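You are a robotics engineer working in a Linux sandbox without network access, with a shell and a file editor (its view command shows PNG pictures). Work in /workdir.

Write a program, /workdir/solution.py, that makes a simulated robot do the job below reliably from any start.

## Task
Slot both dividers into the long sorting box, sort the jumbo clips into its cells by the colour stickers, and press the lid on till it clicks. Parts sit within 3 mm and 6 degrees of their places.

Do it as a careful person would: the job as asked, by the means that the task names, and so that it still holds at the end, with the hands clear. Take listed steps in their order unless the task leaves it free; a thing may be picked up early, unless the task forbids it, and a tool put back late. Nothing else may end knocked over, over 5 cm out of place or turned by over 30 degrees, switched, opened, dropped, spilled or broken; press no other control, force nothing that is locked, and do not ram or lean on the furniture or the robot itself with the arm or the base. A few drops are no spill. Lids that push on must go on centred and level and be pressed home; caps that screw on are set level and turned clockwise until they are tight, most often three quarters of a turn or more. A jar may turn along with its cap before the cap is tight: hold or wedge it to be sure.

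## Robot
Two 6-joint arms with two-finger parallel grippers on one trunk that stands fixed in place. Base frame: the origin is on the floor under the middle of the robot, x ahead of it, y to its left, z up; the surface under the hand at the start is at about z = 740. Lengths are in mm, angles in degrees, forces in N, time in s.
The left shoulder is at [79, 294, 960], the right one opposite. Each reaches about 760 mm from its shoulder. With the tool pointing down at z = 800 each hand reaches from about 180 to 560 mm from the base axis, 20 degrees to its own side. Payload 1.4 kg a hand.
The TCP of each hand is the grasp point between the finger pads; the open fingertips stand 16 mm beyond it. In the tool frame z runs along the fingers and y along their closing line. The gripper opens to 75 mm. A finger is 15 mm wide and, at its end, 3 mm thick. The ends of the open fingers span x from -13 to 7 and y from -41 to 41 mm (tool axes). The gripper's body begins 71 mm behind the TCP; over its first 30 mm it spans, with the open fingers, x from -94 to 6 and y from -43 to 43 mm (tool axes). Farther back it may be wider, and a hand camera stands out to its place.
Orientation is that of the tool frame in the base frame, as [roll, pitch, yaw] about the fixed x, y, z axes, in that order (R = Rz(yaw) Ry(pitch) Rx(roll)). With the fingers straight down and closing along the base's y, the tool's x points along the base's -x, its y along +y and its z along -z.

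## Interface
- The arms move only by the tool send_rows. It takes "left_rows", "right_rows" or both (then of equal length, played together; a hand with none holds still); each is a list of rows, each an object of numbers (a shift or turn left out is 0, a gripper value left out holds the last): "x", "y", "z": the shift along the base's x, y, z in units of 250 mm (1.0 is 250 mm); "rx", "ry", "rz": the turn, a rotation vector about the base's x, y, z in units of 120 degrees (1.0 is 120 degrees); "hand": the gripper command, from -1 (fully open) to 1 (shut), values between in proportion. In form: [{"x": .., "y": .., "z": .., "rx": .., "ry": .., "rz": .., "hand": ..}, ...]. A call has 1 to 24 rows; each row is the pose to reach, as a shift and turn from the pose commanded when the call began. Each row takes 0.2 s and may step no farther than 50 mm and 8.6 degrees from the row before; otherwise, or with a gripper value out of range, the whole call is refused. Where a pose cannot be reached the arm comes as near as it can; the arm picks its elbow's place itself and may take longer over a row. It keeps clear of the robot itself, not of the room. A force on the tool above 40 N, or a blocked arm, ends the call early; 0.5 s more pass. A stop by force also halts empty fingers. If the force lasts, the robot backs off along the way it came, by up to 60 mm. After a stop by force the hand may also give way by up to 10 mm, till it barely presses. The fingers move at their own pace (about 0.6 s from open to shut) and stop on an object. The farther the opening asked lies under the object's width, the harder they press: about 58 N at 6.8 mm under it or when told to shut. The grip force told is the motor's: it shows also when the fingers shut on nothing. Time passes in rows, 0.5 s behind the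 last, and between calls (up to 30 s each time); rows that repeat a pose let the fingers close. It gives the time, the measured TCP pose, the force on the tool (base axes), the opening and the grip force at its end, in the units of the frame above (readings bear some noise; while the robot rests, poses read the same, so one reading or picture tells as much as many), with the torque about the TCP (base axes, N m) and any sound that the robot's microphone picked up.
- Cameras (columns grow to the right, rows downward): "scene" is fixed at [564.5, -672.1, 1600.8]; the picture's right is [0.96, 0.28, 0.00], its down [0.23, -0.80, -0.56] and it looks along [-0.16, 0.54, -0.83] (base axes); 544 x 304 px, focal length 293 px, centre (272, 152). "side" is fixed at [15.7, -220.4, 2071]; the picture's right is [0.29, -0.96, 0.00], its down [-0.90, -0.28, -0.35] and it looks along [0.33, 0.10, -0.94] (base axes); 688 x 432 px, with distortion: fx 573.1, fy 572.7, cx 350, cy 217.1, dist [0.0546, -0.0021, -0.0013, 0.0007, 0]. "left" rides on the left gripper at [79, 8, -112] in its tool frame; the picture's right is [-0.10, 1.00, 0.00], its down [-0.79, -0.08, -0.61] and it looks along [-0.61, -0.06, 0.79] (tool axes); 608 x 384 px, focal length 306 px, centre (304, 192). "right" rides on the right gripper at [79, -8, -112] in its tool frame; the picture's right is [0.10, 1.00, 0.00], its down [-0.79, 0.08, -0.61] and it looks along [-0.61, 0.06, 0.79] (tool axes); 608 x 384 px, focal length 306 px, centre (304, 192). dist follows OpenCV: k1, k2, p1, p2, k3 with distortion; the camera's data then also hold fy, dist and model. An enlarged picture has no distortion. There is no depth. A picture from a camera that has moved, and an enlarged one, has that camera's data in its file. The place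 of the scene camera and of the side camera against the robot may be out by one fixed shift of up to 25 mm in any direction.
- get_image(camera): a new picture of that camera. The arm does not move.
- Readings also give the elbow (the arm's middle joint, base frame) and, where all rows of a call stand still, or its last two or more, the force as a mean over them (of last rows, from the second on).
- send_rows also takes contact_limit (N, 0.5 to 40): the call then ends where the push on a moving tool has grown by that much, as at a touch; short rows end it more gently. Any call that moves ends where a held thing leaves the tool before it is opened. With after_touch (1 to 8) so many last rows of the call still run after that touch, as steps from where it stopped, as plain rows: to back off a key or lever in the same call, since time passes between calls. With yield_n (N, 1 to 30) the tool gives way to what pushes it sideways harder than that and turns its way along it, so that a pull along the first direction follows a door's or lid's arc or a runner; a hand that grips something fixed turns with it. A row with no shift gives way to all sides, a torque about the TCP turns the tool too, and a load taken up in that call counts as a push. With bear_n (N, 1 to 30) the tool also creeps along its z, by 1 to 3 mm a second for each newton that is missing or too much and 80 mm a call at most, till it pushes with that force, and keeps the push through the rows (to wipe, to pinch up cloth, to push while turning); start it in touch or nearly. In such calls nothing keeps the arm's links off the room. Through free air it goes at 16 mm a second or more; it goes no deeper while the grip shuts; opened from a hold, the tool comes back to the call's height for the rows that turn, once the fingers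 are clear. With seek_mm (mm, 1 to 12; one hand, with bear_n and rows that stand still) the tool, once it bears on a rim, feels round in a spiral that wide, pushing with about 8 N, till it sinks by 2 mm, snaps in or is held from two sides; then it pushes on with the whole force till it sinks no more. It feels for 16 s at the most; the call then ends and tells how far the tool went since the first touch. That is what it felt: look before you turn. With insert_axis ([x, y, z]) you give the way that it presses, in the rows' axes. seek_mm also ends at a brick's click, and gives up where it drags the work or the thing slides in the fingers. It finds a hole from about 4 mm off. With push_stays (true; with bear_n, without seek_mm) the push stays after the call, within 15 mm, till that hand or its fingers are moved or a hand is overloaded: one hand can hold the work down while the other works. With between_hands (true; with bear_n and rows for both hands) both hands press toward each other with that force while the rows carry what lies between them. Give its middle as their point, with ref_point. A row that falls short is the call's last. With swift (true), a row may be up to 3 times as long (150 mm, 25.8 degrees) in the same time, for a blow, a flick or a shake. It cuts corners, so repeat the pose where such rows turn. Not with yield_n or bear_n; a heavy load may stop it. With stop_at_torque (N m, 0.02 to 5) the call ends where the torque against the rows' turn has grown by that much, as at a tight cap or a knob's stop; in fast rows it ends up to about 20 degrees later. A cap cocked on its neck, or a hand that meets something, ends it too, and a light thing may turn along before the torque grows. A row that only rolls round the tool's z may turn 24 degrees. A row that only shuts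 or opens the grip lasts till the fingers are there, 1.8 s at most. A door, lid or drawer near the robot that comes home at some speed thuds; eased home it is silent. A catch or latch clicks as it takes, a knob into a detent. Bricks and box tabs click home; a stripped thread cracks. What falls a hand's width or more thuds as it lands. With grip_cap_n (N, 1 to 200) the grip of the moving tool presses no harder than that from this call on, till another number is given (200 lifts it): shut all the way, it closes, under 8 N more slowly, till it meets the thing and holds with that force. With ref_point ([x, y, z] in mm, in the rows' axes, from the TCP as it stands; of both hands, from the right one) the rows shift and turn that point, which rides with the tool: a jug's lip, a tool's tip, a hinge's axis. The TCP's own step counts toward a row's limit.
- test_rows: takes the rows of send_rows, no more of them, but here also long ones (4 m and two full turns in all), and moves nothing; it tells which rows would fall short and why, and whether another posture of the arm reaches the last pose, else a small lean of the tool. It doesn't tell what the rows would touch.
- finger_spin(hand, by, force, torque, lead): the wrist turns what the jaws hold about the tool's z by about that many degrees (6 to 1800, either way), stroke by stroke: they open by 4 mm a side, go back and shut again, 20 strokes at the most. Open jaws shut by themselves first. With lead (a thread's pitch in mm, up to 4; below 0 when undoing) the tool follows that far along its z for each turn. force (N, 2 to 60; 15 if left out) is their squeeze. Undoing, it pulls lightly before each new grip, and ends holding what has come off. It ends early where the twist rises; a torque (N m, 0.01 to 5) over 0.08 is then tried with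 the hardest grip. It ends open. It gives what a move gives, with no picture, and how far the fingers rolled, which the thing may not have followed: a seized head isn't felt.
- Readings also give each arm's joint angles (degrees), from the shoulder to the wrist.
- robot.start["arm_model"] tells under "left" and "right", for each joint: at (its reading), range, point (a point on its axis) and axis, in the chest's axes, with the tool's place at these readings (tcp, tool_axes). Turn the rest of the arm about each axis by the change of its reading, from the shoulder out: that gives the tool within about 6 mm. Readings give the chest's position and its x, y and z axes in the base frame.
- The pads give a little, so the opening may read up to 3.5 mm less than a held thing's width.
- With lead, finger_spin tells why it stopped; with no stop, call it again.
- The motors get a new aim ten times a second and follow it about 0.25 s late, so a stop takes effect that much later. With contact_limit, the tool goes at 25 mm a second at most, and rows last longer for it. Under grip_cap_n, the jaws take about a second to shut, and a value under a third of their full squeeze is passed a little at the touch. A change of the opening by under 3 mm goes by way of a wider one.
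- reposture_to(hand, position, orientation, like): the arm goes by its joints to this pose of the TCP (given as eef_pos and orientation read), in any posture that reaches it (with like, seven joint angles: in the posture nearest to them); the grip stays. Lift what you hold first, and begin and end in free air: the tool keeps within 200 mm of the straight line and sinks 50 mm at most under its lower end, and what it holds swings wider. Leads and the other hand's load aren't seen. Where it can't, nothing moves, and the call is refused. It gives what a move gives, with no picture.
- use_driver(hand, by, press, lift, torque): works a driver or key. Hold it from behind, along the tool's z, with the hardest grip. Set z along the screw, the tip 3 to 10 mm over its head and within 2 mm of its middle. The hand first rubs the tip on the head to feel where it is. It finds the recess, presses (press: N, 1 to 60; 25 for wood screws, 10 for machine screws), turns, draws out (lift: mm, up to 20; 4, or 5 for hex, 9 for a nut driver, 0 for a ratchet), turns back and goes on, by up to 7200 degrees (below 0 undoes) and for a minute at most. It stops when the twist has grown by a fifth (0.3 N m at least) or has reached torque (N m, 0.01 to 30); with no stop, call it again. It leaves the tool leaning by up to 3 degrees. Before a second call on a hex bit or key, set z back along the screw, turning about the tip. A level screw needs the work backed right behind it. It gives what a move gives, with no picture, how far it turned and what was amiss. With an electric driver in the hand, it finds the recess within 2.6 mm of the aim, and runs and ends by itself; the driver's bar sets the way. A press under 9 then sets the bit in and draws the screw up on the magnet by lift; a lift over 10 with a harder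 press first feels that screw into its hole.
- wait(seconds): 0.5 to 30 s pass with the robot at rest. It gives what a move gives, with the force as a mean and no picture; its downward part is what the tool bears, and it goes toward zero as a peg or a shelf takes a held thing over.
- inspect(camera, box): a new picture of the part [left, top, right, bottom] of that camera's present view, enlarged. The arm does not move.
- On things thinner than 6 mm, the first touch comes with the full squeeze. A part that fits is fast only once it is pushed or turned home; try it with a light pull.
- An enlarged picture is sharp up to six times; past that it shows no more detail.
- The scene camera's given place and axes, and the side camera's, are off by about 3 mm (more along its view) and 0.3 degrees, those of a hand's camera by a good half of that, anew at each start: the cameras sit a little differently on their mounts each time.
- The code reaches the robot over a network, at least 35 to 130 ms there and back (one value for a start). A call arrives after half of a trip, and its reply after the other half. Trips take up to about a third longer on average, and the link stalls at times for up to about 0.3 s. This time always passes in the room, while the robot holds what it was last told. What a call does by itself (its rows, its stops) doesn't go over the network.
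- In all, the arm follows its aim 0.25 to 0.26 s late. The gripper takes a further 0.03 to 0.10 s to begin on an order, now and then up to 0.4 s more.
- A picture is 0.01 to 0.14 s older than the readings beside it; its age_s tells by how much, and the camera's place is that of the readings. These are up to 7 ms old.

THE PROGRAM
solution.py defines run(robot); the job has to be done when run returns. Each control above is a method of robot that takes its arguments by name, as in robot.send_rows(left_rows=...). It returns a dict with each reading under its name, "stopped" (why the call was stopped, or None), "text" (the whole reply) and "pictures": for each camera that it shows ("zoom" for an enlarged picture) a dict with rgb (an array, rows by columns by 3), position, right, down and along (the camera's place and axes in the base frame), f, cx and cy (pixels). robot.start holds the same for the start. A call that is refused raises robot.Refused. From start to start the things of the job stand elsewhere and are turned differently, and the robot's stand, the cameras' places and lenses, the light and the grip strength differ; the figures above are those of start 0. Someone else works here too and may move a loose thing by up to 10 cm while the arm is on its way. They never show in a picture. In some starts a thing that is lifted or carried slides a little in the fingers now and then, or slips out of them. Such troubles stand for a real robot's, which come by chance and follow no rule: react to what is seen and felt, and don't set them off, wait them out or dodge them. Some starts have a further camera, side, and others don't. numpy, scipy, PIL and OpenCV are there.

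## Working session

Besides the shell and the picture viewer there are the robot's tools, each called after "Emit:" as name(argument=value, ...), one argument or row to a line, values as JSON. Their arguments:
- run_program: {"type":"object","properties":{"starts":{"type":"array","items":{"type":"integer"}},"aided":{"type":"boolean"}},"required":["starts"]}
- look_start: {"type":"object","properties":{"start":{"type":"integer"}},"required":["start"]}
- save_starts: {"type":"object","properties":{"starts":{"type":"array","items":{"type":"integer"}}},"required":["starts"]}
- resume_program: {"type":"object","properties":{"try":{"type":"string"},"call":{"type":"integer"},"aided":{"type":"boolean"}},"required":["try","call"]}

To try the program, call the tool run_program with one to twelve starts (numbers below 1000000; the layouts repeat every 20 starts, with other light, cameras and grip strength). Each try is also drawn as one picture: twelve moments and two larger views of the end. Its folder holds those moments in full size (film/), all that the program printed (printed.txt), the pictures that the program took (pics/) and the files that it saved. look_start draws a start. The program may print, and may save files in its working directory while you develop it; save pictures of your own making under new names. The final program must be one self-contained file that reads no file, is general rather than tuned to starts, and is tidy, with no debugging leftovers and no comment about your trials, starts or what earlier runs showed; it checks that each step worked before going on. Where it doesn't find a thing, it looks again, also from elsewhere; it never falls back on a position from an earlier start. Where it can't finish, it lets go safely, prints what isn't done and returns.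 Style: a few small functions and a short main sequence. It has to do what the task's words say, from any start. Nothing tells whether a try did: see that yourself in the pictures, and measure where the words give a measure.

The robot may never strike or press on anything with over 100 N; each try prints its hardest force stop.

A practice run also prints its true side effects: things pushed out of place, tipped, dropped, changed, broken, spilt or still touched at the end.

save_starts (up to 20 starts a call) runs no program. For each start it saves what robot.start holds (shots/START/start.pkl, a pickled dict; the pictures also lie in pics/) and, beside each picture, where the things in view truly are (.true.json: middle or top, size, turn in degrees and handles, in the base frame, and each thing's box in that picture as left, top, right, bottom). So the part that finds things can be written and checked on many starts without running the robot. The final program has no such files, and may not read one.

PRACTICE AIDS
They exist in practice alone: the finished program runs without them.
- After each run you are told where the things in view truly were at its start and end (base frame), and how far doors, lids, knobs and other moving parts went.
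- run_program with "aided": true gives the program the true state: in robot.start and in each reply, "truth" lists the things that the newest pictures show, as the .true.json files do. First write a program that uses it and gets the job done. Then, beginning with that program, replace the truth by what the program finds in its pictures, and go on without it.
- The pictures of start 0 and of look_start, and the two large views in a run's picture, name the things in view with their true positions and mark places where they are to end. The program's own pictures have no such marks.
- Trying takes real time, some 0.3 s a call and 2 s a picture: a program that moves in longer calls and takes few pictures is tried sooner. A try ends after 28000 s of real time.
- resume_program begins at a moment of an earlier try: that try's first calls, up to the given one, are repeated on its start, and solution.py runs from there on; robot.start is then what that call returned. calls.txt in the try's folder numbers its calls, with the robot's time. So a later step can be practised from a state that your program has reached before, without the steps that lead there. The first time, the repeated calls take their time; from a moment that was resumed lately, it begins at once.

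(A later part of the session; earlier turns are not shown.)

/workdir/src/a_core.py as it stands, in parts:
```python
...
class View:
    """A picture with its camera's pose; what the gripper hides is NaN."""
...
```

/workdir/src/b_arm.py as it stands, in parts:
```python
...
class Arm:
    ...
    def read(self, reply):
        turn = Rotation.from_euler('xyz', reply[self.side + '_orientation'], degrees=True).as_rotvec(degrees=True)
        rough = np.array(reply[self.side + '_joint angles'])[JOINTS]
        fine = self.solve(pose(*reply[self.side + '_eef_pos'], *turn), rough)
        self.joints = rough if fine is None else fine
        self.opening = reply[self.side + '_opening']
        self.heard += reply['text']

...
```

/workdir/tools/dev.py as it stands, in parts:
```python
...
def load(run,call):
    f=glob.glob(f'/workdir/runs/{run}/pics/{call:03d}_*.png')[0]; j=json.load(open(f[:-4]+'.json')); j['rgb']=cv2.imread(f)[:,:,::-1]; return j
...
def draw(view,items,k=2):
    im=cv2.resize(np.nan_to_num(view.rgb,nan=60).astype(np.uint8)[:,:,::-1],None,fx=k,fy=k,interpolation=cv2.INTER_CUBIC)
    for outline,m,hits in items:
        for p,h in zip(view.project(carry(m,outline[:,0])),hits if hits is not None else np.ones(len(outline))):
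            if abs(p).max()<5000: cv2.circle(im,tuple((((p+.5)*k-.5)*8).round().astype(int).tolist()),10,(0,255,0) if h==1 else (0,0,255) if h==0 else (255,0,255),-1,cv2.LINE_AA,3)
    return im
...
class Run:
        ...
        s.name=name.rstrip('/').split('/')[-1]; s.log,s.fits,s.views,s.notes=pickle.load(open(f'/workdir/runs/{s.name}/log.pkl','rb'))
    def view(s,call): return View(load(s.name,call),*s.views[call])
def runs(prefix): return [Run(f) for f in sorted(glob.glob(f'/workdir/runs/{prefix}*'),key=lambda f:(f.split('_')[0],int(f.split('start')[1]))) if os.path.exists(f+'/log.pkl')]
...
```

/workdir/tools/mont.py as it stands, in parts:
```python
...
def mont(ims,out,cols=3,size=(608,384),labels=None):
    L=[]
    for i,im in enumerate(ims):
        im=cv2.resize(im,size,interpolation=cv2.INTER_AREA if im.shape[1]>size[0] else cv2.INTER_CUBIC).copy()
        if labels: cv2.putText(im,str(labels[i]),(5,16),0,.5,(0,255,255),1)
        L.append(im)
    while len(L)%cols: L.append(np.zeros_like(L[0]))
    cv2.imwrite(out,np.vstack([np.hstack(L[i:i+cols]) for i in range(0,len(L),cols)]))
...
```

Emit:
run_program(
  starts=[0,1,2,5,7,12,13,17],
  aided=true,
)

```text
start 0: the program ran to its end; ended at 59 s after 55 calls; force stops 0; side effects: none; picture: runs/009_start0/film.png
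truly, at the start (base frame, mm): long sorting box middle [424.0, -113.0, 750.0], turned 176.0 degrees; box divider middle [467.0, -250.0, 755.0], turned -67.0 degrees; box divider middle [487.0, -296.0, 755.0], turned -67.0 degrees; jumbo clip middle [422.0, 181.0, 751.0], turned -111.0 degrees; jumbo clip middle [400.0, 100.0, 751.0], turned 59.0 degrees; jumbo clip middle [467.0, 166.0, 751.0], turned -103.0 degrees; jumbo clip middle [443.0, 85.0, 751.0], turned 90.0 degrees; jumbo clip middle [506.0, 151.0, 751.0], turned -95.0 degrees; jumbo clip middle [483.0, 72.0, 751.0], turned 60.0 degrees; jumbo clip middle [549.0, 137.0, 751.0], turned 75.0 degrees; jumbo clip middle [529.0, 59.0, 751.0], turned -116.0 degrees; jumbo clip middle [595.0, 124.0, 751.0], turned -116.0 degrees; jumbo clip middle [569.0, 43.0, 751.0], turned -116.0 degrees; long box lid middle [480.0, -456.0, 744.0], turned -126.0 degrees; ribbed sorting mat middle [496.0, 112.0, 745.0], turned -107.0 degrees; slotted block middle [477.0, -273.0, 747.0], turned -67.0 degrees
truly, at the end (base frame, mm): long sorting box middle [424.0, -113.0, 750.0], turned 176.0 degrees; box divider middle [467.0, -250.0, 755.0], turned -67.0 degrees; box divider middle [487.0, -296.0, 755.0], turned -67.0 degrees; jumbo clip middle [422.0, 181.0, 751.0], turned -111.0 degrees; jumbo clip middle [400.0, 100.0, 751.0], turned 59.0 degrees; jumbo clip middle [467.0, 166.0, 751.0], turned -103.0 degrees; jumbo clip middle [443.0, 85.0, 751.0], turned 90.0 degrees; jumbo clip middle [506.0, 151.0, 751.0], turned -95.0 degrees; jumbo clip middle [483.0, 72.0, 751.0], turned 60.0 degrees; jumbo clip middle [549.0, 137.0, 751.0], turned 75.0 degrees; jumbo clip middle [529.0, 59.0, 751.0], turned -116.0 degrees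; jumbo clip middle [595.0, 124.0, 751.0], turned -116.0 degrees; jumbo clip middle [569.0, 43.0, 751.0], turned -116.0 degrees; long box lid middle [480.0, -456.0, 744.0], turned -126.0 degrees; ribbed sorting mat middle [496.0, 112.0, 745.0], turned -107.0 degrees; slotted block middle [477.0, -273.0, 747.0], turned -67.0 degrees

start 1: the program ran to its end; ended at 56 s after 56 calls; force stops 0; side effects: none; picture: runs/009_start1/film.png
truly, at the start (base frame, mm): long sorting box middle [510.0, -255.0, 750.0], turned 34.0 degrees; box divider middle [379.0, -335.0, 755.0], turned -94.0 degrees; box divider middle [375.0, -385.0, 755.0], turned -94.0 degrees; jumbo clip middle [392.0, 37.0, 751.0], turned -87.0 degrees; jumbo clip middle [405.0, -46.0, 751.0], turned 84.0 degrees; jumbo clip middle [439.0, 42.0, 751.0], turned -78.0 degrees; jumbo clip middle [451.0, -42.0, 751.0], turned 114.0 degrees; jumbo clip middle [481.0, 45.0, 751.0], turned -71.0 degrees; jumbo clip middle [492.0, -37.0, 751.0], turned 84.0 degrees; jumbo clip middle [526.0, 50.0, 751.0], turned 99.0 degrees; jumbo clip middle [540.0, -30.0, 751.0], turned -92.0 degrees; jumbo clip middle [573.0, 57.0, 751.0], turned -91.0 degrees; jumbo clip middle [583.0, -27.0, 751.0], turned -91.0 degrees; long box lid middle [469.0, -531.0, 744.0], turned -121.0 degrees; slotted block middle [377.0, -360.0, 747.0], turned -94.0 degrees; ribbed sorting mat middle [488.0, 5.0, 745.0], turned -83.0 degrees
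truly, at the end (base frame, mm): long sorting box middle [510.0, -255.0, 750.0], turned 34.0 degrees; box divider middle [379.0, -335.0, 755.0], turned -94.0 degrees; box divider middle [375.0, -385.0, 755.0], turned -94.0 degrees; jumbo clip middle [392.0, 37.0, 751.0], turned -87.0 degrees; jumbo clip middle [405.0, -46.0, 751.0], turned 84.0 degrees; jumbo clip middle [439.0, 42.0, 751.0], turned -78.0 degrees; jumbo clip middle [451.0, -42.0, 751.0], turned 114.0 degrees; jumbo clip middle [481.0, 45.0, 751.0], turned -71.0 degrees; jumbo clip middle [492.0, -37.0, 751.0], turned 84.0 degrees; jumbo clip middle [526.0, 50.0, 751.0], turned 99.0 degrees; jumbo clip middle [540.0, -30.0, 751.0], turned -92.0 degrees; jumbo clip middle [573.0, 57.0, 751.0], turned -91.0 degrees; jumbo clip middle [583.0, -27.0, 751.0], turned -91.0 degrees; long box lid middle [469.0, -531.0, 744.0], turned -121.0 degrees; ribbed sorting mat middle [488.0, 5.0, 745.0], turned -83.0 degrees; sorting chart middle [729.0, -250.0, 873.0], turned -90.0 degrees

start 2: the program ran to its end; ended at 62 s after 57 calls; force stops 0; side effects: none; picture: runs/009_start2/film.png
truly, at the start (base frame, mm): long sorting box middle [273.0, -147.0, 750.0], turned 52.0 degrees; box divider middle [315.0, -279.0, 755.0], turned -85.0 degrees; box divider middle [319.0, -329.0, 755.0], turned -85.0 degrees; jumbo clip middle [204.0, 121.0, 751.0], turned -96.0 degrees; jumbo clip middle [203.0, 37.0, 751.0], turned 74.0 degrees; jumbo clip middle [251.0, 118.0, 751.0], turned -88.0 degrees; jumbo clip middle [249.0, 34.0, 751.0], turned 105.0 degrees; jumbo clip middle [293.0, 114.0, 751.0], turned -80.0 degrees; jumbo clip middle [291.0, 31.0, 751.0], turned 75.0 degrees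; jumbo clip middle [339.0, 111.0, 751.0], turned 89.0 degrees; jumbo clip middle [339.0, 31.0, 751.0], turned -101.0 degrees; jumbo clip middle [386.0, 110.0, 751.0], turned -101.0 degrees; jumbo clip middle [381.0, 26.0, 751.0], turned -101.0 degrees; long box lid middle [273.0, -483.0, 744.0], turned 86.0 degrees; slotted block middle [317.0, -304.0, 747.0], turned -85.0 degrees; sorting chart middle [573.0, -120.0, 873.0], turned -89.0 degrees
truly, at the end (base frame, mm): long sorting box middle [273.0, -147.0, 750.0], turned 52.0 degrees; box divider middle [315.0, -279.0, 755.0], turned -85.0 degrees; box divider middle [319.0, -329.0, 755.0], turned -85.0 degrees; jumbo clip middle [204.0, 121.0, 751.0], turned -96.0 degrees; jumbo clip middle [203.0, 37.0, 751.0], turned 74.0 degrees; jumbo clip middle [251.0, 118.0, 751.0], turned -88.0 degrees; jumbo clip middle [249.0, 34.0, 751.0], turned 105.0 degrees; jumbo clip middle [293.0, 114.0, 751.0], turned -80.0 degrees; jumbo clip middle [291.0, 31.0, 751.0], turned 75.0 degrees; jumbo clip middle [339.0, 111.0, 751.0], turned 89.0 degrees; jumbo clip middle [339.0, 31.0, 751.0], turned -101.0 degrees; jumbo clip middle [386.0, 110.0, 751.0], turned -101.0 degrees; jumbo clip middle [381.0, 26.0, 751.0], turned -101.0 degrees; long box lid middle [273.0, -483.0, 744.0], turned 86.0 degrees; ribbed sorting mat middle [294.0, 73.0, 745.0], turned -92.0 degrees; sorting chart middle [573.0, -120.0, 873.0], turned -89.0 degrees

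start 5: the program ran to its end; ended at 61 s after 55 calls; force stops 0; side effects: none; picture: runs/009_start5/film.png
truly, at the start (base frame, mm): long sorting box middle [424.0, -188.0, 750.0], turned 3.0 degrees; box divider middle [384.0, -321.0, 755.0], turned -65.0 degrees; box divider middle [404.0, -366.0, 755.0], turned -65.0 degrees; jumbo clip middle [351.0, 77.0, 751.0], turned -85.0 degrees; jumbo clip middle [366.0, -6.0, 751.0], turned 85.0 degrees; jumbo clip middle [397.0, 82.0, 751.0], turned -77.0 degrees; jumbo clip middle [411.0, -1.0, 751.0], turned 116.0 degrees; jumbo clip middle [439.0, 87.0, 751.0], turned -69.0 degrees; jumbo clip middle [453.0, 5.0, 751.0], turned 86.0 degrees; jumbo clip middle [484.0, 93.0, 751.0], turned 101.0 degrees; jumbo clip middle [500.0, 13.0, 751.0], turned -90.0 degrees; jumbo clip middle [531.0, 101.0, 751.0], turned -90.0 degrees; jumbo clip middle [543.0, 17.0, 751.0], turned -90.0 degrees; long box lid middle [519.0, -404.0, 744.0], turned -98.0 degrees; ribbed sorting mat middle [447.0, 47.0, 745.0], turned -81.0 degrees; slotted block middle [394.0, -343.0, 747.0], turned -65.0 degrees
truly, at the end (base frame, mm): long sorting box middle [424.0, -188.0, 750.0], turned 3.0 degrees; box divider middle [384.0, -321.0, 755.0], turned -65.0 degrees; box divider middle [404.0, -366.0, 755.0], turned -65.0 degrees; jumbo clip middle [351.0, 77.0, 751.0], turned -85.0 degrees; jumbo clip middle [366.0, -6.0, 751.0], turned 85.0 degrees; jumbo clip middle [397.0, 82.0, 751.0], turned -77.0 degrees; jumbo clip middle [411.0, -1.0, 751.0], turned 116.0 degrees; jumbo clip middle [439.0, 87.0, 751.0], turned -69.0 degrees; jumbo clip middle [453.0, 5.0, 751.0], turned 86.0 degrees; jumbo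 clip middle [484.0, 93.0, 751.0], turned 101.0 degrees; jumbo clip middle [500.0, 13.0, 751.0], turned -90.0 degrees; jumbo clip middle [531.0, 101.0, 751.0], turned -90.0 degrees; jumbo clip middle [543.0, 17.0, 751.0], turned -90.0 degrees; long box lid middle [519.0, -404.0, 744.0], turned -98.0 degrees; ribbed sorting mat middle [447.0, 47.0, 745.0], turned -81.0 degrees; sorting chart middle [711.0, -105.0, 873.0], turned -94.0 degrees

start 7: the program ran to its end; ended at 52 s after 54 calls; force stops 0; side effects: none; picture: runs/009_start7/film.png
truly, at the start (base frame, mm): long sorting box middle [367.0, -241.0, 750.0], turned 25.0 degrees; box divider middle [284.0, -387.0, 755.0], turned -66.0 degrees; box divider middle [304.0, -433.0, 755.0], turned -66.0 degrees; jumbo clip middle [298.0, 34.0, 751.0], turned -95.0 degrees; jumbo clip middle [299.0, -51.0, 751.0], turned 76.0 degrees; jumbo clip middle [344.0, 31.0, 751.0], turned -86.0 degrees; jumbo clip middle [344.0, -53.0, 751.0], turned 106.0 degrees; jumbo clip middle [387.0, 28.0, 751.0], turned -79.0 degrees; jumbo clip middle [386.0, -54.0, 751.0], turned 76.0 degrees; jumbo clip middle [432.0, 27.0, 751.0], turned 91.0 degrees; jumbo clip middle [434.0, -54.0, 751.0], turned -100.0 degrees; jumbo clip middle [480.0, 27.0, 751.0], turned -99.0 degrees; jumbo clip middle [477.0, -57.0, 751.0], turned -99.0 degrees; long box lid middle [380.0, -427.0, 744.0], turned 90.0 degrees; ribbed sorting mat middle [388.0, -12.0, 745.0], turned -91.0 degrees; slotted block middle [294.0, -410.0, 747.0], turned -66.0 degrees
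truly, at the end (base frame, mm): long sorting box middle [367.0, -241.0, 750.0], turned 25.0 degrees; box divider middle [284.0, -387.0, 755.0], turned -66.0 degrees; box divider middle [304.0, -433.0, 755.0], turned -66.0 degrees; jumbo clip middle [298.0, 34.0, 751.0], turned -95.0 degrees; jumbo clip middle [299.0, -51.0, 751.0], turned 76.0 degrees; jumbo clip middle [344.0, 31.0, 751.0], turned -86.0 degrees; jumbo clip middle [344.0, -53.0, 751.0], turned 106.0 degrees; jumbo clip middle [387.0, 28.0, 751.0], turned -79.0 degrees; jumbo clip middle [386.0, -54.0, 751.0], turned 76.0 degrees; jumbo clip middle [432.0, 27.0, 751.0], turned 91.0 degrees; jumbo clip middle [434.0, -54.0, 751.0], turned -100.0 degrees; jumbo clip middle [480.0, 27.0, 751.0], turned -99.0 degrees; jumbo clip middle [477.0, -57.0, 751.0], turned -99.0 degrees; long box lid middle [380.0, -427.0, 744.0], turned 90.0 degrees; ribbed sorting mat middle [388.0, -12.0, 745.0], turned -91.0 degrees; sorting chart middle [629.0, -200.0, 873.0], turned -90.0 degrees

start 12: the program crashed; ended at 49 s after 50 calls; force stops 0; side effects: none; picture: runs/009_start12/film.png
truly, at the start (base frame, mm): long sorting box middle [414.0, -110.0, 750.0], turned -27.0 degrees; box divider middle [317.0, -224.0, 755.0], turned -60.0 degrees; box divider middle [342.0, -268.0, 755.0], turned -60.0 degrees; jumbo clip middle [321.0, 186.0, 751.0], turned -106.0 degrees; jumbo clip middle [305.0, 103.0, 751.0], turned 65.0 degrees; jumbo clip middle [366.0, 175.0, 751.0], turned -97.0 degrees; jumbo clip middle [350.0, 93.0, 751.0], turned 95.0 degrees; jumbo clip middle [407.0, 164.0, 751.0], turned -90.0 degrees; jumbo clip middle [390.0, 83.0, 751.0], turned 65.0 degrees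; jumbo clip middle [451.0, 154.0, 751.0], turned 80.0 degrees; jumbo clip middle [438.0, 74.0, 751.0], turned -111.0 degrees; jumbo clip middle [498.0, 145.0, 751.0], turned -110.0 degrees; jumbo clip middle [479.0, 63.0, 751.0], turned -110.0 degrees; long box lid middle [406.0, -394.0, 744.0], turned 10.0 degrees; ribbed sorting mat middle [400.0, 124.0, 745.0], turned -102.0 degrees; slotted block middle [330.0, -246.0, 747.0], turned -60.0 degrees
truly, at the end (base frame, mm): long sorting box middle [414.0, -110.0, 750.0], turned -27.0 degrees; box divider middle [317.0, -224.0, 755.0], turned -60.0 degrees; box divider middle [342.0, -268.0, 755.0], turned -60.0 degrees; jumbo clip middle [321.0, 186.0, 751.0], turned -106.0 degrees; jumbo clip middle [305.0, 103.0, 751.0], turned 65.0 degrees; jumbo clip middle [366.0, 175.0, 751.0], turned -97.0 degrees; jumbo clip middle [350.0, 93.0, 751.0], turned 95.0 degrees; jumbo clip middle [407.0, 164.0, 751.0], turned -90.0 degrees; jumbo clip middle [390.0, 83.0, 751.0], turned 65.0 degrees; jumbo clip middle [451.0, 154.0, 751.0], turned 80.0 degrees; jumbo clip middle [438.0, 74.0, 751.0], turned -111.0 degrees; jumbo clip middle [498.0, 145.0, 751.0], turned -110.0 degrees; jumbo clip middle [479.0, 63.0, 751.0], turned -110.0 degrees; long box lid middle [406.0, -394.0, 744.0], turned 10.0 degrees; ribbed sorting mat middle [400.0, 124.0, 745.0], turned -102.0 degrees; sorting chart middle [677.0, -112.0, 873.0], turned -90.0 degrees
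Traceback (most recent call last):
  File "solution.py", line 447, in run
    try: _run(_Rec(robot))
         ~~~~^^^^^^^^^^^^^
  File "solution.py", line 414, in run
    for m in [m for m in get('jumbo clip') if best(R,pose(z=50)@m) is not None][::2][:3]: hover(R,W@m,'clip',20)
                                                                                          ~~~~~^^^^^^^^^^^^^^^^^
  File "solution.py", line 410, in hover
    arm.move(pose(z=max(0,830-arm.tool[2,3]))@arm.tool,c) if h==hs[0] else arm.move(c)
    ~~~~~~~~^^^^^^^^^^^^^^^^^^^^^^^^^^^^^^^^^^^^^^^^^^^^^
  File "solution.py", line 310, in move
    goal = self.angles(target)
  File "solution.py", line 303, in angles
    raise Trouble(f'the {self.side} arm cannot reach {target[:3, 3].round()}')
<run_path>.Trouble: the right arm cannot reach [372. 169. 830.]

start 13: the program ran to its end; ended at 55 s after 55 calls; force stops 0; side effects: none; picture: runs/009_start13/film.png
truly, at the start (base frame, mm): long sorting box middle [425.0, -176.0, 750.0], turned 160.0 degrees; box divider middle [468.0, -360.0, 755.0], turned -127.0 degrees; box divider middle [438.0, -400.0, 755.0], turned -127.0 degrees; jumbo clip middle [311.0, 58.0, 751.0], turned -85.0 degrees; jumbo clip middle [326.0, -25.0, 751.0], turned 85.0 degrees; jumbo clip middle [358.0, 64.0, 751.0], turned -77.0 degrees; jumbo clip middle [371.0, -20.0, 751.0], turned 116.0 degrees; jumbo clip middle [400.0, 68.0, 751.0], turned -70.0 degrees; jumbo clip middle [413.0, -14.0, 751.0], turned 86.0 degrees; jumbo clip middle [445.0, 74.0, 751.0], turned 100.0 degrees; jumbo clip middle [460.0, -6.0, 751.0], turned -90.0 degrees; jumbo clip middle [492.0, 82.0, 751.0], turned -90.0 degrees; jumbo clip middle [503.0, -2.0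, 751.0], turned -90.0 degrees; long box lid middle [420.0, -545.0, 744.0], turned 16.0 degrees; ribbed sorting mat middle [408.0, 28.0, 745.0], turned -81.0 degrees; slotted block middle [453.0, -380.0, 747.0], turned -127.0 degrees
truly, at the end (base frame, mm): long sorting box middle [425.0, -176.0, 750.0], turned 160.0 degrees; box divider middle [468.0, -360.0, 755.0], turned -127.0 degrees; box divider middle [438.0, -400.0, 755.0], turned -127.0 degrees; jumbo clip middle [311.0, 58.0, 751.0], turned -85.0 degrees; jumbo clip middle [326.0, -25.0, 751.0], turned 85.0 degrees; jumbo clip middle [358.0, 64.0, 751.0], turned -77.0 degrees; jumbo clip middle [371.0, -20.0, 751.0], turned 116.0 degrees; jumbo clip middle [400.0, 68.0, 751.0], turned -70.0 degrees; jumbo clip middle [413.0, -14.0, 751.0], turned 86.0 degrees; jumbo clip middle [445.0, 74.0, 751.0], turned 100.0 degrees; jumbo clip middle [460.0, -6.0, 751.0], turned -90.0 degrees; jumbo clip middle [492.0, 82.0, 751.0], turned -90.0 degrees; jumbo clip middle [503.0, -2.0, 751.0], turned -90.0 degrees; long box lid middle [379.0, -514.0, 744.0], turned 18.0 degrees; ribbed sorting mat middle [408.0, 28.0, 745.0], turned -81.0 degrees; sorting chart middle [677.0, -158.0, 873.0], turned -90.0 degrees

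start 17: the program ran to its end; ended at 49 s after 55 calls; force stops 0; side effects: none; picture: runs/009_start17/film.png
truly, at the start (base frame, mm): long sorting box middle [339.0, -100.0, 750.0], turned -33.0 degrees; box divider middle [230.0, -244.0, 755.0], turned -124.0 degrees; box divider middle [202.0, -286.0, 755.0], turned -124.0 degrees; jumbo clip middle [245.0, 139.0, 751.0], turned -96.0 degrees; jumbo clip middle [244.0, 55.0, 751.0], turned 74.0 degrees; jumbo clip middle [291.0, 136.0, 751.0], turned -88.0 degrees; jumbo clip middle [289.0, 52.0, 751.0], turned 105.0 degrees; jumbo clip middle [334.0, 132.0, 751.0], turned -80.0 degrees; jumbo clip middle [331.0, 49.0, 751.0], turned 75.0 degrees; jumbo clip middle [379.0, 130.0, 751.0], turned 90.0 degrees; jumbo clip middle [379.0, 49.0, 751.0], turned -101.0 degrees; jumbo clip middle [427.0, 129.0, 751.0], turned -101.0 degrees; jumbo clip middle [422.0, 44.0, 751.0], turned -101.0 degrees; long box lid middle [363.0, -403.0, 744.0], turned -88.0 degrees; ribbed sorting mat middle [334.0, 91.0, 745.0], turned -92.0 degrees; slotted block middle [216.0, -265.0, 747.0], turned -124.0 degrees
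truly, at the end (base frame, mm): long sorting box middle [339.0, -100.0, 750.0], turned -33.0 degrees; box divider middle [230.0, -244.0, 755.0], turned -124.0 degrees; box divider middle [202.0, -286.0, 755.0], turned -124.0 degrees; jumbo clip middle [245.0, 139.0, 751.0], turned -96.0 degrees; jumbo clip middle [244.0, 55.0, 751.0], turned 74.0 degrees; jumbo clip middle [291.0, 136.0, 751.0], turned -88.0 degrees; jumbo clip middle [289.0, 52.0, 751.0], turned 105.0 degrees; jumbo clip middle [334.0, 132.0, 751.0], turned -80.0 degrees; jumbo clip middle [331.0, 49.0, 751.0], turned 75.0 degrees; jumbo clip middle [379.0, 130.0, 751.0], turned 90.0 degrees; jumbo clip middle [379.0, 49.0, 751.0], turned -101.0 degrees; jumbo clip middle [427.0, 129.0, 751.0], turned -101.0 degrees; jumbo clip middle [422.0, 44.0, 751.0], turned -101.0 degrees; long box lid middle [363.0, -403.0, 744.0], turned -88.0 degrees; ribbed sorting mat middle [334.0, 91.0, 745.0], turned -92.0 degrees; sorting chart middle [577.0, -43.0, 873.0], turned -90.0 degrees
```

```bash
cd /workdir; cat runs/009_start0/dbg.txt; for s in 1 2 5 7 12 13 17; do echo == $s; sed -n '1p;12,19p' runs/009_start$s/dbg.txt | sed 's/array//g' | tr -s ' ' | sed -n '1,3p;8,9p'; done; python - <<'E'
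exec(open('tools/dev.py').read())
r=Run('009_start0')
c=[n[0] for n in r.notes if n[1]=='survey']+[2]+[n[0] for n in r.notes if n[1]=='lid'][:1]
mont([draw(r.view(i),[],1) for i in c],'tmp/a.png',3,labels=c)
E
```

```text
[2] True
[3] (290, 240) [ 0.34  0.05 -0.16] [-0.18  0.56  2.18]
[5] (490, 240) [ 0.07 -0.38  0.27] [-0.46 -0.19  2.04]
[7] (490, 80) [-0.45  0.23 -0.05] [-0.29 -0.46 -3.28]
[9] (290, 80) [-0.48  0.4   0.29] [-0.2   0.07 -1.8 ]
[11] (290, -100) [ 0.18 -0.51  0.07] [-0.34  1.76  0.17]
[13] (490, -100) [-0.14  0.3   0.15] [-0.95  0.43 -2.58]
[15] (490, -280) [-0.21  0.15  0.11] [ 0.14  0.94 -1.29]
[17] (490, -460) [ 0.09 -0.03  0.03] [-0.82 -0.68 -1.36]
[19] (290, -460) [-0.31 -0.27 -0.17] [-0.45 -0.43  2.27]
[21] (290, -280) [ 0.62 -0.25 -0.44] [-0.01  0.97  0.97]
[24] 0.69 0.94 [ 0.12 -2.35  0.05 -0.39  0.03  1.74]
[25] fingers True
[25] [ 0.   -0.03  0.06  0.2   0.28 -0.05] [ 0.71 -0.43 -0.   -0.    0.    1.76]
[27] 0.77 0.96 [ 1.86  0.61  0.48 -0.31 -0.28  1.6 ]
[27] [ 0.   -0.19  0.39  0.    0.64  1.72] [ 1.43  0.9   0.18 -0.01 -0.07 -0.16]
[29] 0.75 0.98 [ 1.51 -0.76  1.02 -0.12 -0.13  0.1 ]
[29] [ 0.   -0.15  0.38 -0.04  0.7   2.13] [ 1.55 -0.7   0.75 -0.07 -0.09 -0.32]
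[29] [array([ 1.18, -0.52, -0.46,  0.01,  0.09, -0.46]), array([ 1.11,  0.76, -0.15,  0.04, -0.03, -0.58]), array([ 1.55, -0.7 ,  0.75, -0.07, -0.09, -0.32])]
[31] divider [ 0.31 -0.87 -1.25]
[33] divider [-0.24  1.22 -0.41]
[35] divider [-1.26 -1.   -1.2 ]
[37] divider [ 0.79  0.31 -1.05]
[39] lid [ 0.03 -1.65  0.18]
[42] lid [ 0.36  0.5  -0.28]
[45] clip [ 0.63 -0.13 -1.05]
[47] clip [-0.42  1.51  1.35]
[49] clip [-2.59 -1.92 -4.15]
[51] clip [-0.73  1.13  1.23]
[53] clip [-0.38 -0.82 -5.24]
[55] clip [0.99 0.36 1.28]
== 1
[2] True
[24] 0.76 0.95 [ 1.29 0.14 -0.26 0.96 -1.44 -1.88]
[25] fingers True
[29] [ 0. -0.1 0.28 0.44 1.63 0.47] [-5.78 -1.67 0.87 0.05 -0.06 -2.3 ]
[29] [([-5.74, -3.7 , -0.57, -0.15, -0.19, -2.6 ]), ([-5.74, -3.05, -0.12, 0.16, 0.32, -2.66]), ([-5.78, -1.67, 0.87, 0.05, -0.06, -2.3 ])]
== 2
[2] True
[24] 0.77 1.00 [ 9.63 9.65 1.64 0.33 -3.1 0.66]
[25] fingers True
[29] [ 0. -0.12 0.67 2.28 1.44 1.17] [-10.06 10.38 0.17 -0.05 -0.07 -0.59]
[29] [([-9.14, 9.67, -0.18, -0.09, -0.08, -0.71]), ([-10.35, 10.05, 0.01, 0.3 , 0.16, -1.07]), ([-10.06, 10.38, 0.17, -0.05, -0.07, -0.59])]
== 5
[2] True
[24] 0.75 0.95 [ 2.99 6.64 0.79 0.82 -2.59 -3.12]
[25] fingers True
[29] [ 0. -0.51 1.14 2.09 -0.35 -3.05] [-15.77 0. 0.66 -0.1 -0.12 -0.03]
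[29] [([-15.23, 0.72, -0.32, 0.06, -0.02, -0.05]), ([-15.91, -1.22, -0.21, 0.06, 0.15, -0.36]), ([-15.77, 0. , 0.66, -0.1 , -0.12, -0.03])]
== 7
[2] True
[24] 0.80 0.96 [-0.34 3.75 -1.41 2.27 0.34 -0.15]
[25] fingers True
[29] [-0. -0.54 0.52 -1.03 2.08 -0.12] [ 0.36 -5.79 0.5 0.24 0.03 -0.43]
[29] [([ 0.96, -6.22, -0.43, -0.05, -0.16, -0.31]), ([-0.49, -7.01, -0.04, -0.09, 0.16, -0.71]), ([ 0.36, -5.79, 0.5 , 0.24, 0.03, -0.43])]
== 12
[2] True
[24] 0.68 0.97 [-0.88 -7.21 -1.01 -2.2 1.19 -1.78]
[25] fingers True
[29] [-0. 0.07 -0.41 -2.13 -0.79 -2.18] [ 7.7 5.91 0.48 -0.13 -0.1 0.64]
[29] [([ 7.4 , 6.17, -0.34, 0.04, 0.02, 0.54]), ([ 8.09, 4.38, -0.09, 0.08, 0.07, 0.25]), ([ 7.7 , 5.91, 0.48, -0.13, -0.1 , 0.64])]
== 13
[2] True
[24] 0.66 0.96 [ 1. 4.27 -2.9 2.33 -2.03 1.37]
[25] fingers True
[29] [ 0. -0.58 0.38 -2.92 -0.29 1.24] [-9.09 -7.87 0.41 -0.14 0.05 0.38]
[29] [([-10.1 , -8.08, -0.44, -0.07, 0.05, 0.18]), ([-9.63, -5.82, 0.03, 0.33, -0.21, -0.14]), ([-9.09, -7.87, 0.41, -0.14, 0.05, 0.38])]
== 17
[2] True
[24] 0.81 0.98 [ 2.84 -3.48 -0.96 -1.6 -0.62 -0.94]
[25] fingers True
[29] [-0. -0.23 0.15 -1.29 -1.36 -0.92] [ 0.71 4.13 0.67 -0.04 0.06 0.32]
[29] [([ 0.85, 5.14, -0.26, 0.12, -0.06, 0.22]), ([ 1.51, 3.84, -0.24, -0.08, 0.01, -0.08]), ([ 0.71, 4.13, 0.67, -0.04, 0.06, 0.32])]Traceback (most recent call last):
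  File "<stdin>", line 4, in <module>
  File "<string>", line 20, in view
  File "<string>", line 6, in load
IndexError: list index out of range
```

View /workdir/tmp/a.png

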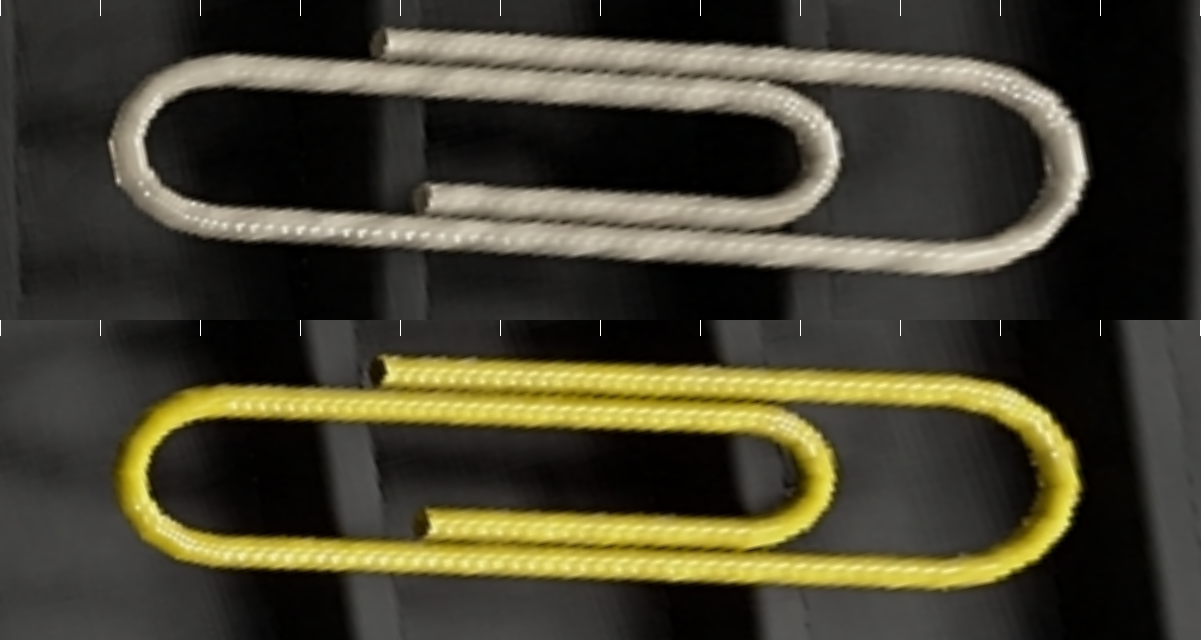

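```bash
cd /workdir && ls runs/009_start0/pics | grep png | tr '\n' ' '; head -5 runs/009_start0/calls.txt | cut -c1-200; python - <<'E'
exec(open('tools/dev.py').read())
r=Run('009_start0'); print(list(r.views)); print(r.log[3][2]['text'][:1200])
E
```

```text
000_left.png 000_right.png 000_scene.png 000_side.png 002_zoom.png 005_zoom.png 007_zoom.png 009_zoom.png 011_zoom.png 014_zoom.png 016_zoom.png 018_zoom.png 020_zoom.png 023_zoom.png 025_zoom.png 027_zoom.png 028_zoom.png 031_zoom.png 033_zoom.png 036_zoom.png 038_zoom.png 040_zoom.png 042_zoom.png 045_zoom.png 049_zoom.png 053_zoom.png 055_zoom.png 057_zoom.png 060_zoom.png 062_zoom.png 064_zoom.png 1 2.6 s send_rows
2 2.7 s inspect
3 5.3 s send_rows
4 5.3 s inspect
5 6.5 s send_rows
[0, 2, 4, 6, 8, 10, 12, 14, 16, 18, 20, 22, 24, 25, 27, 29, 31, 33, 35, 37, 39, 42, 45, 47, 49, 51, 53, 55]
t: 5.3
left_eef_pos: [249.2, 482.0, 961.5]
left_orientation: [179.6, 0.5, -150.0]
left_wrist_force: [2.3, 2.1, 1.2]
left_ft_torque: [0.0, 0.02, 0.0]
left_opening: 75.0
left_grasp_force: 0.2
left_joint angles: [-41.7, 6.9, 0.0, 101.4, 71.2, 90.3, -11.7]
left_elbow: [98.2, 331.0, 1221.6]
right_eef_pos: [198.1, 42.5, 1020.9]
right_orientation: [179.8, 24.2, -113.3]
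right_wrist_force: [1.0, 2.3, 0.8]
right_ft_torque: [-0.08, 0.06, -0.03]
right_opening: 75.1
right_grasp_force: 0.0
right_joint angles: [68.1, 9.0, 0.0, 86.3, 60.5, 90.4, 1.3]
right_elbow: [84.6, -242.6, 1222.4]
right joints allow a turn about the tool's z of: [120.0, -120.0]
chest position: [0.1, 0.0, 959.8]
chest axes: [[1.0, 0.0, 0.0], [0.0, 1.0, 0.0], [0.0, 0.0, 1.0]]
```

```bash
cd /workdir && python - <<'E'
s=open('tools/dev.py').read()
s=s.replace("    def view(s,call): return View(load(s.name,call),*s.views[call])","""        s.num=dict(zip([i for i,l in enumerate(s.log) if i and l[2]['pictures']],sorted({int(os.path.basename(f).split('_')[0]) for f in glob.glob(f'/workdir/runs/{s.name}/pics/*.png')}-{0})))
    def view(s,call):
        v=View(load(s.name,s.num[call]),*s.views[call]); v.call=call; return v""")
open('tools/dev.py','w').write(s)
exec(open('tools/dev.py').read())
r=Run('009_start0')
c=[n[0] for n in r.notes if n[1]=='survey']+[2]+[n[0] for n in r.notes if n[1]=='lid'][:1]
mont([draw(r.view(i),[],1) for i in c],'tmp/a.png',3,labels=c)
E
```

```text
(no output)
```

View /workdir/tmp/a.png

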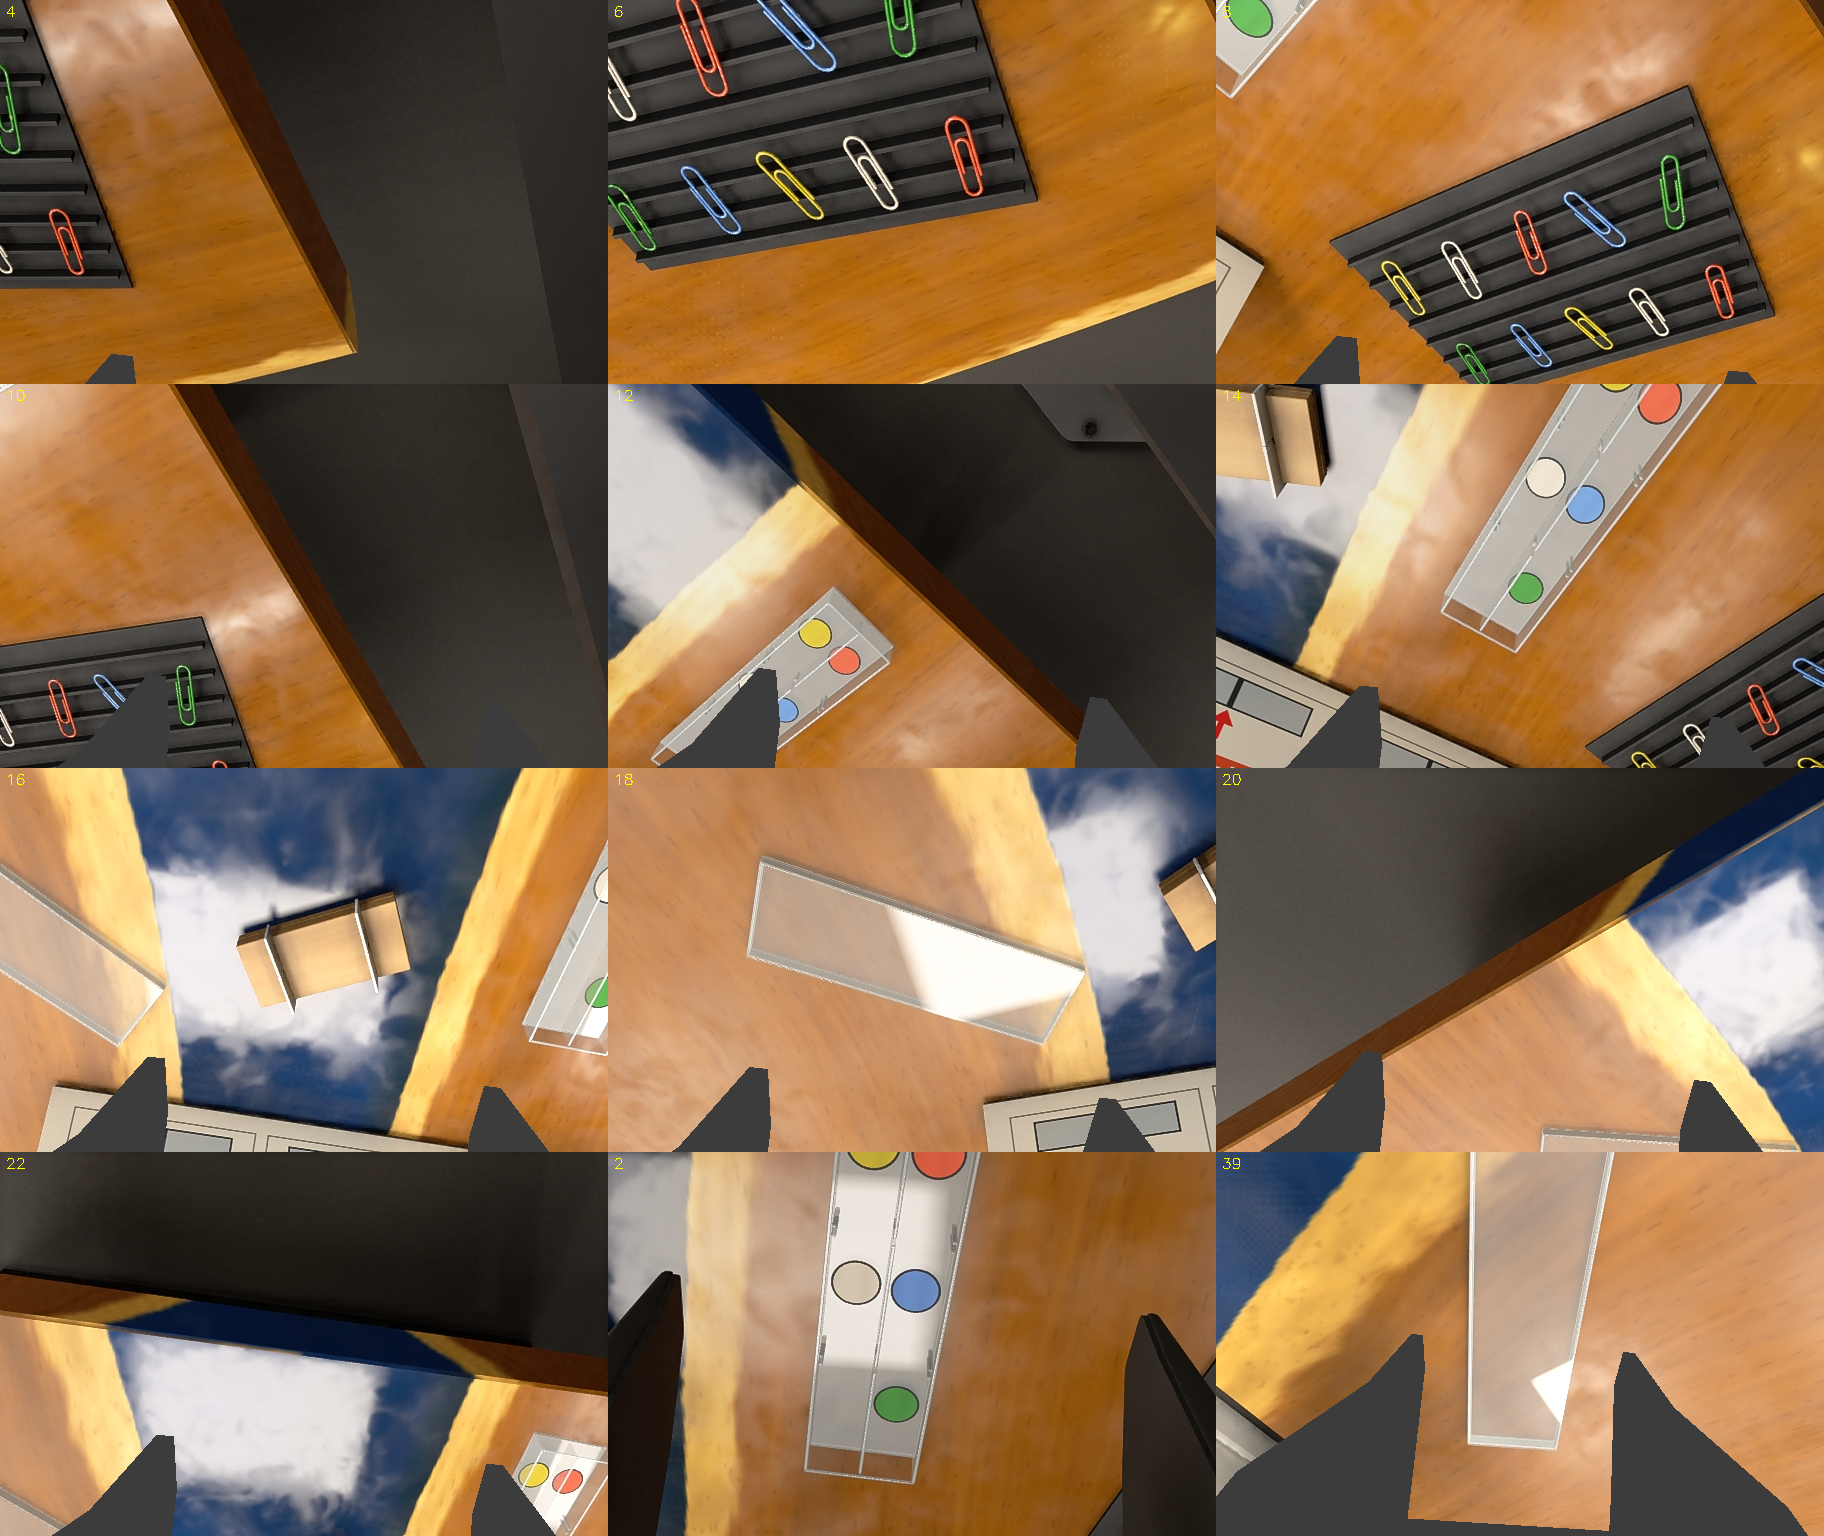

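```bash
cd /workdir && python - <<'E'
exec(open('tools/dev.py').read())
ims=[];L=[]
for r in runs('009'):
    for k,j in (('divider',1),('lid',0)):
        i=[n[0] for n in r.notes if n[1]==k][j]; ims.append(draw(r.view(i),[],1)); L.append(f'{r.name} {i}')
mont(ims,'tmp/a.png',4,size=(480,303),labels=L)
E
```

```text
(no output)
```

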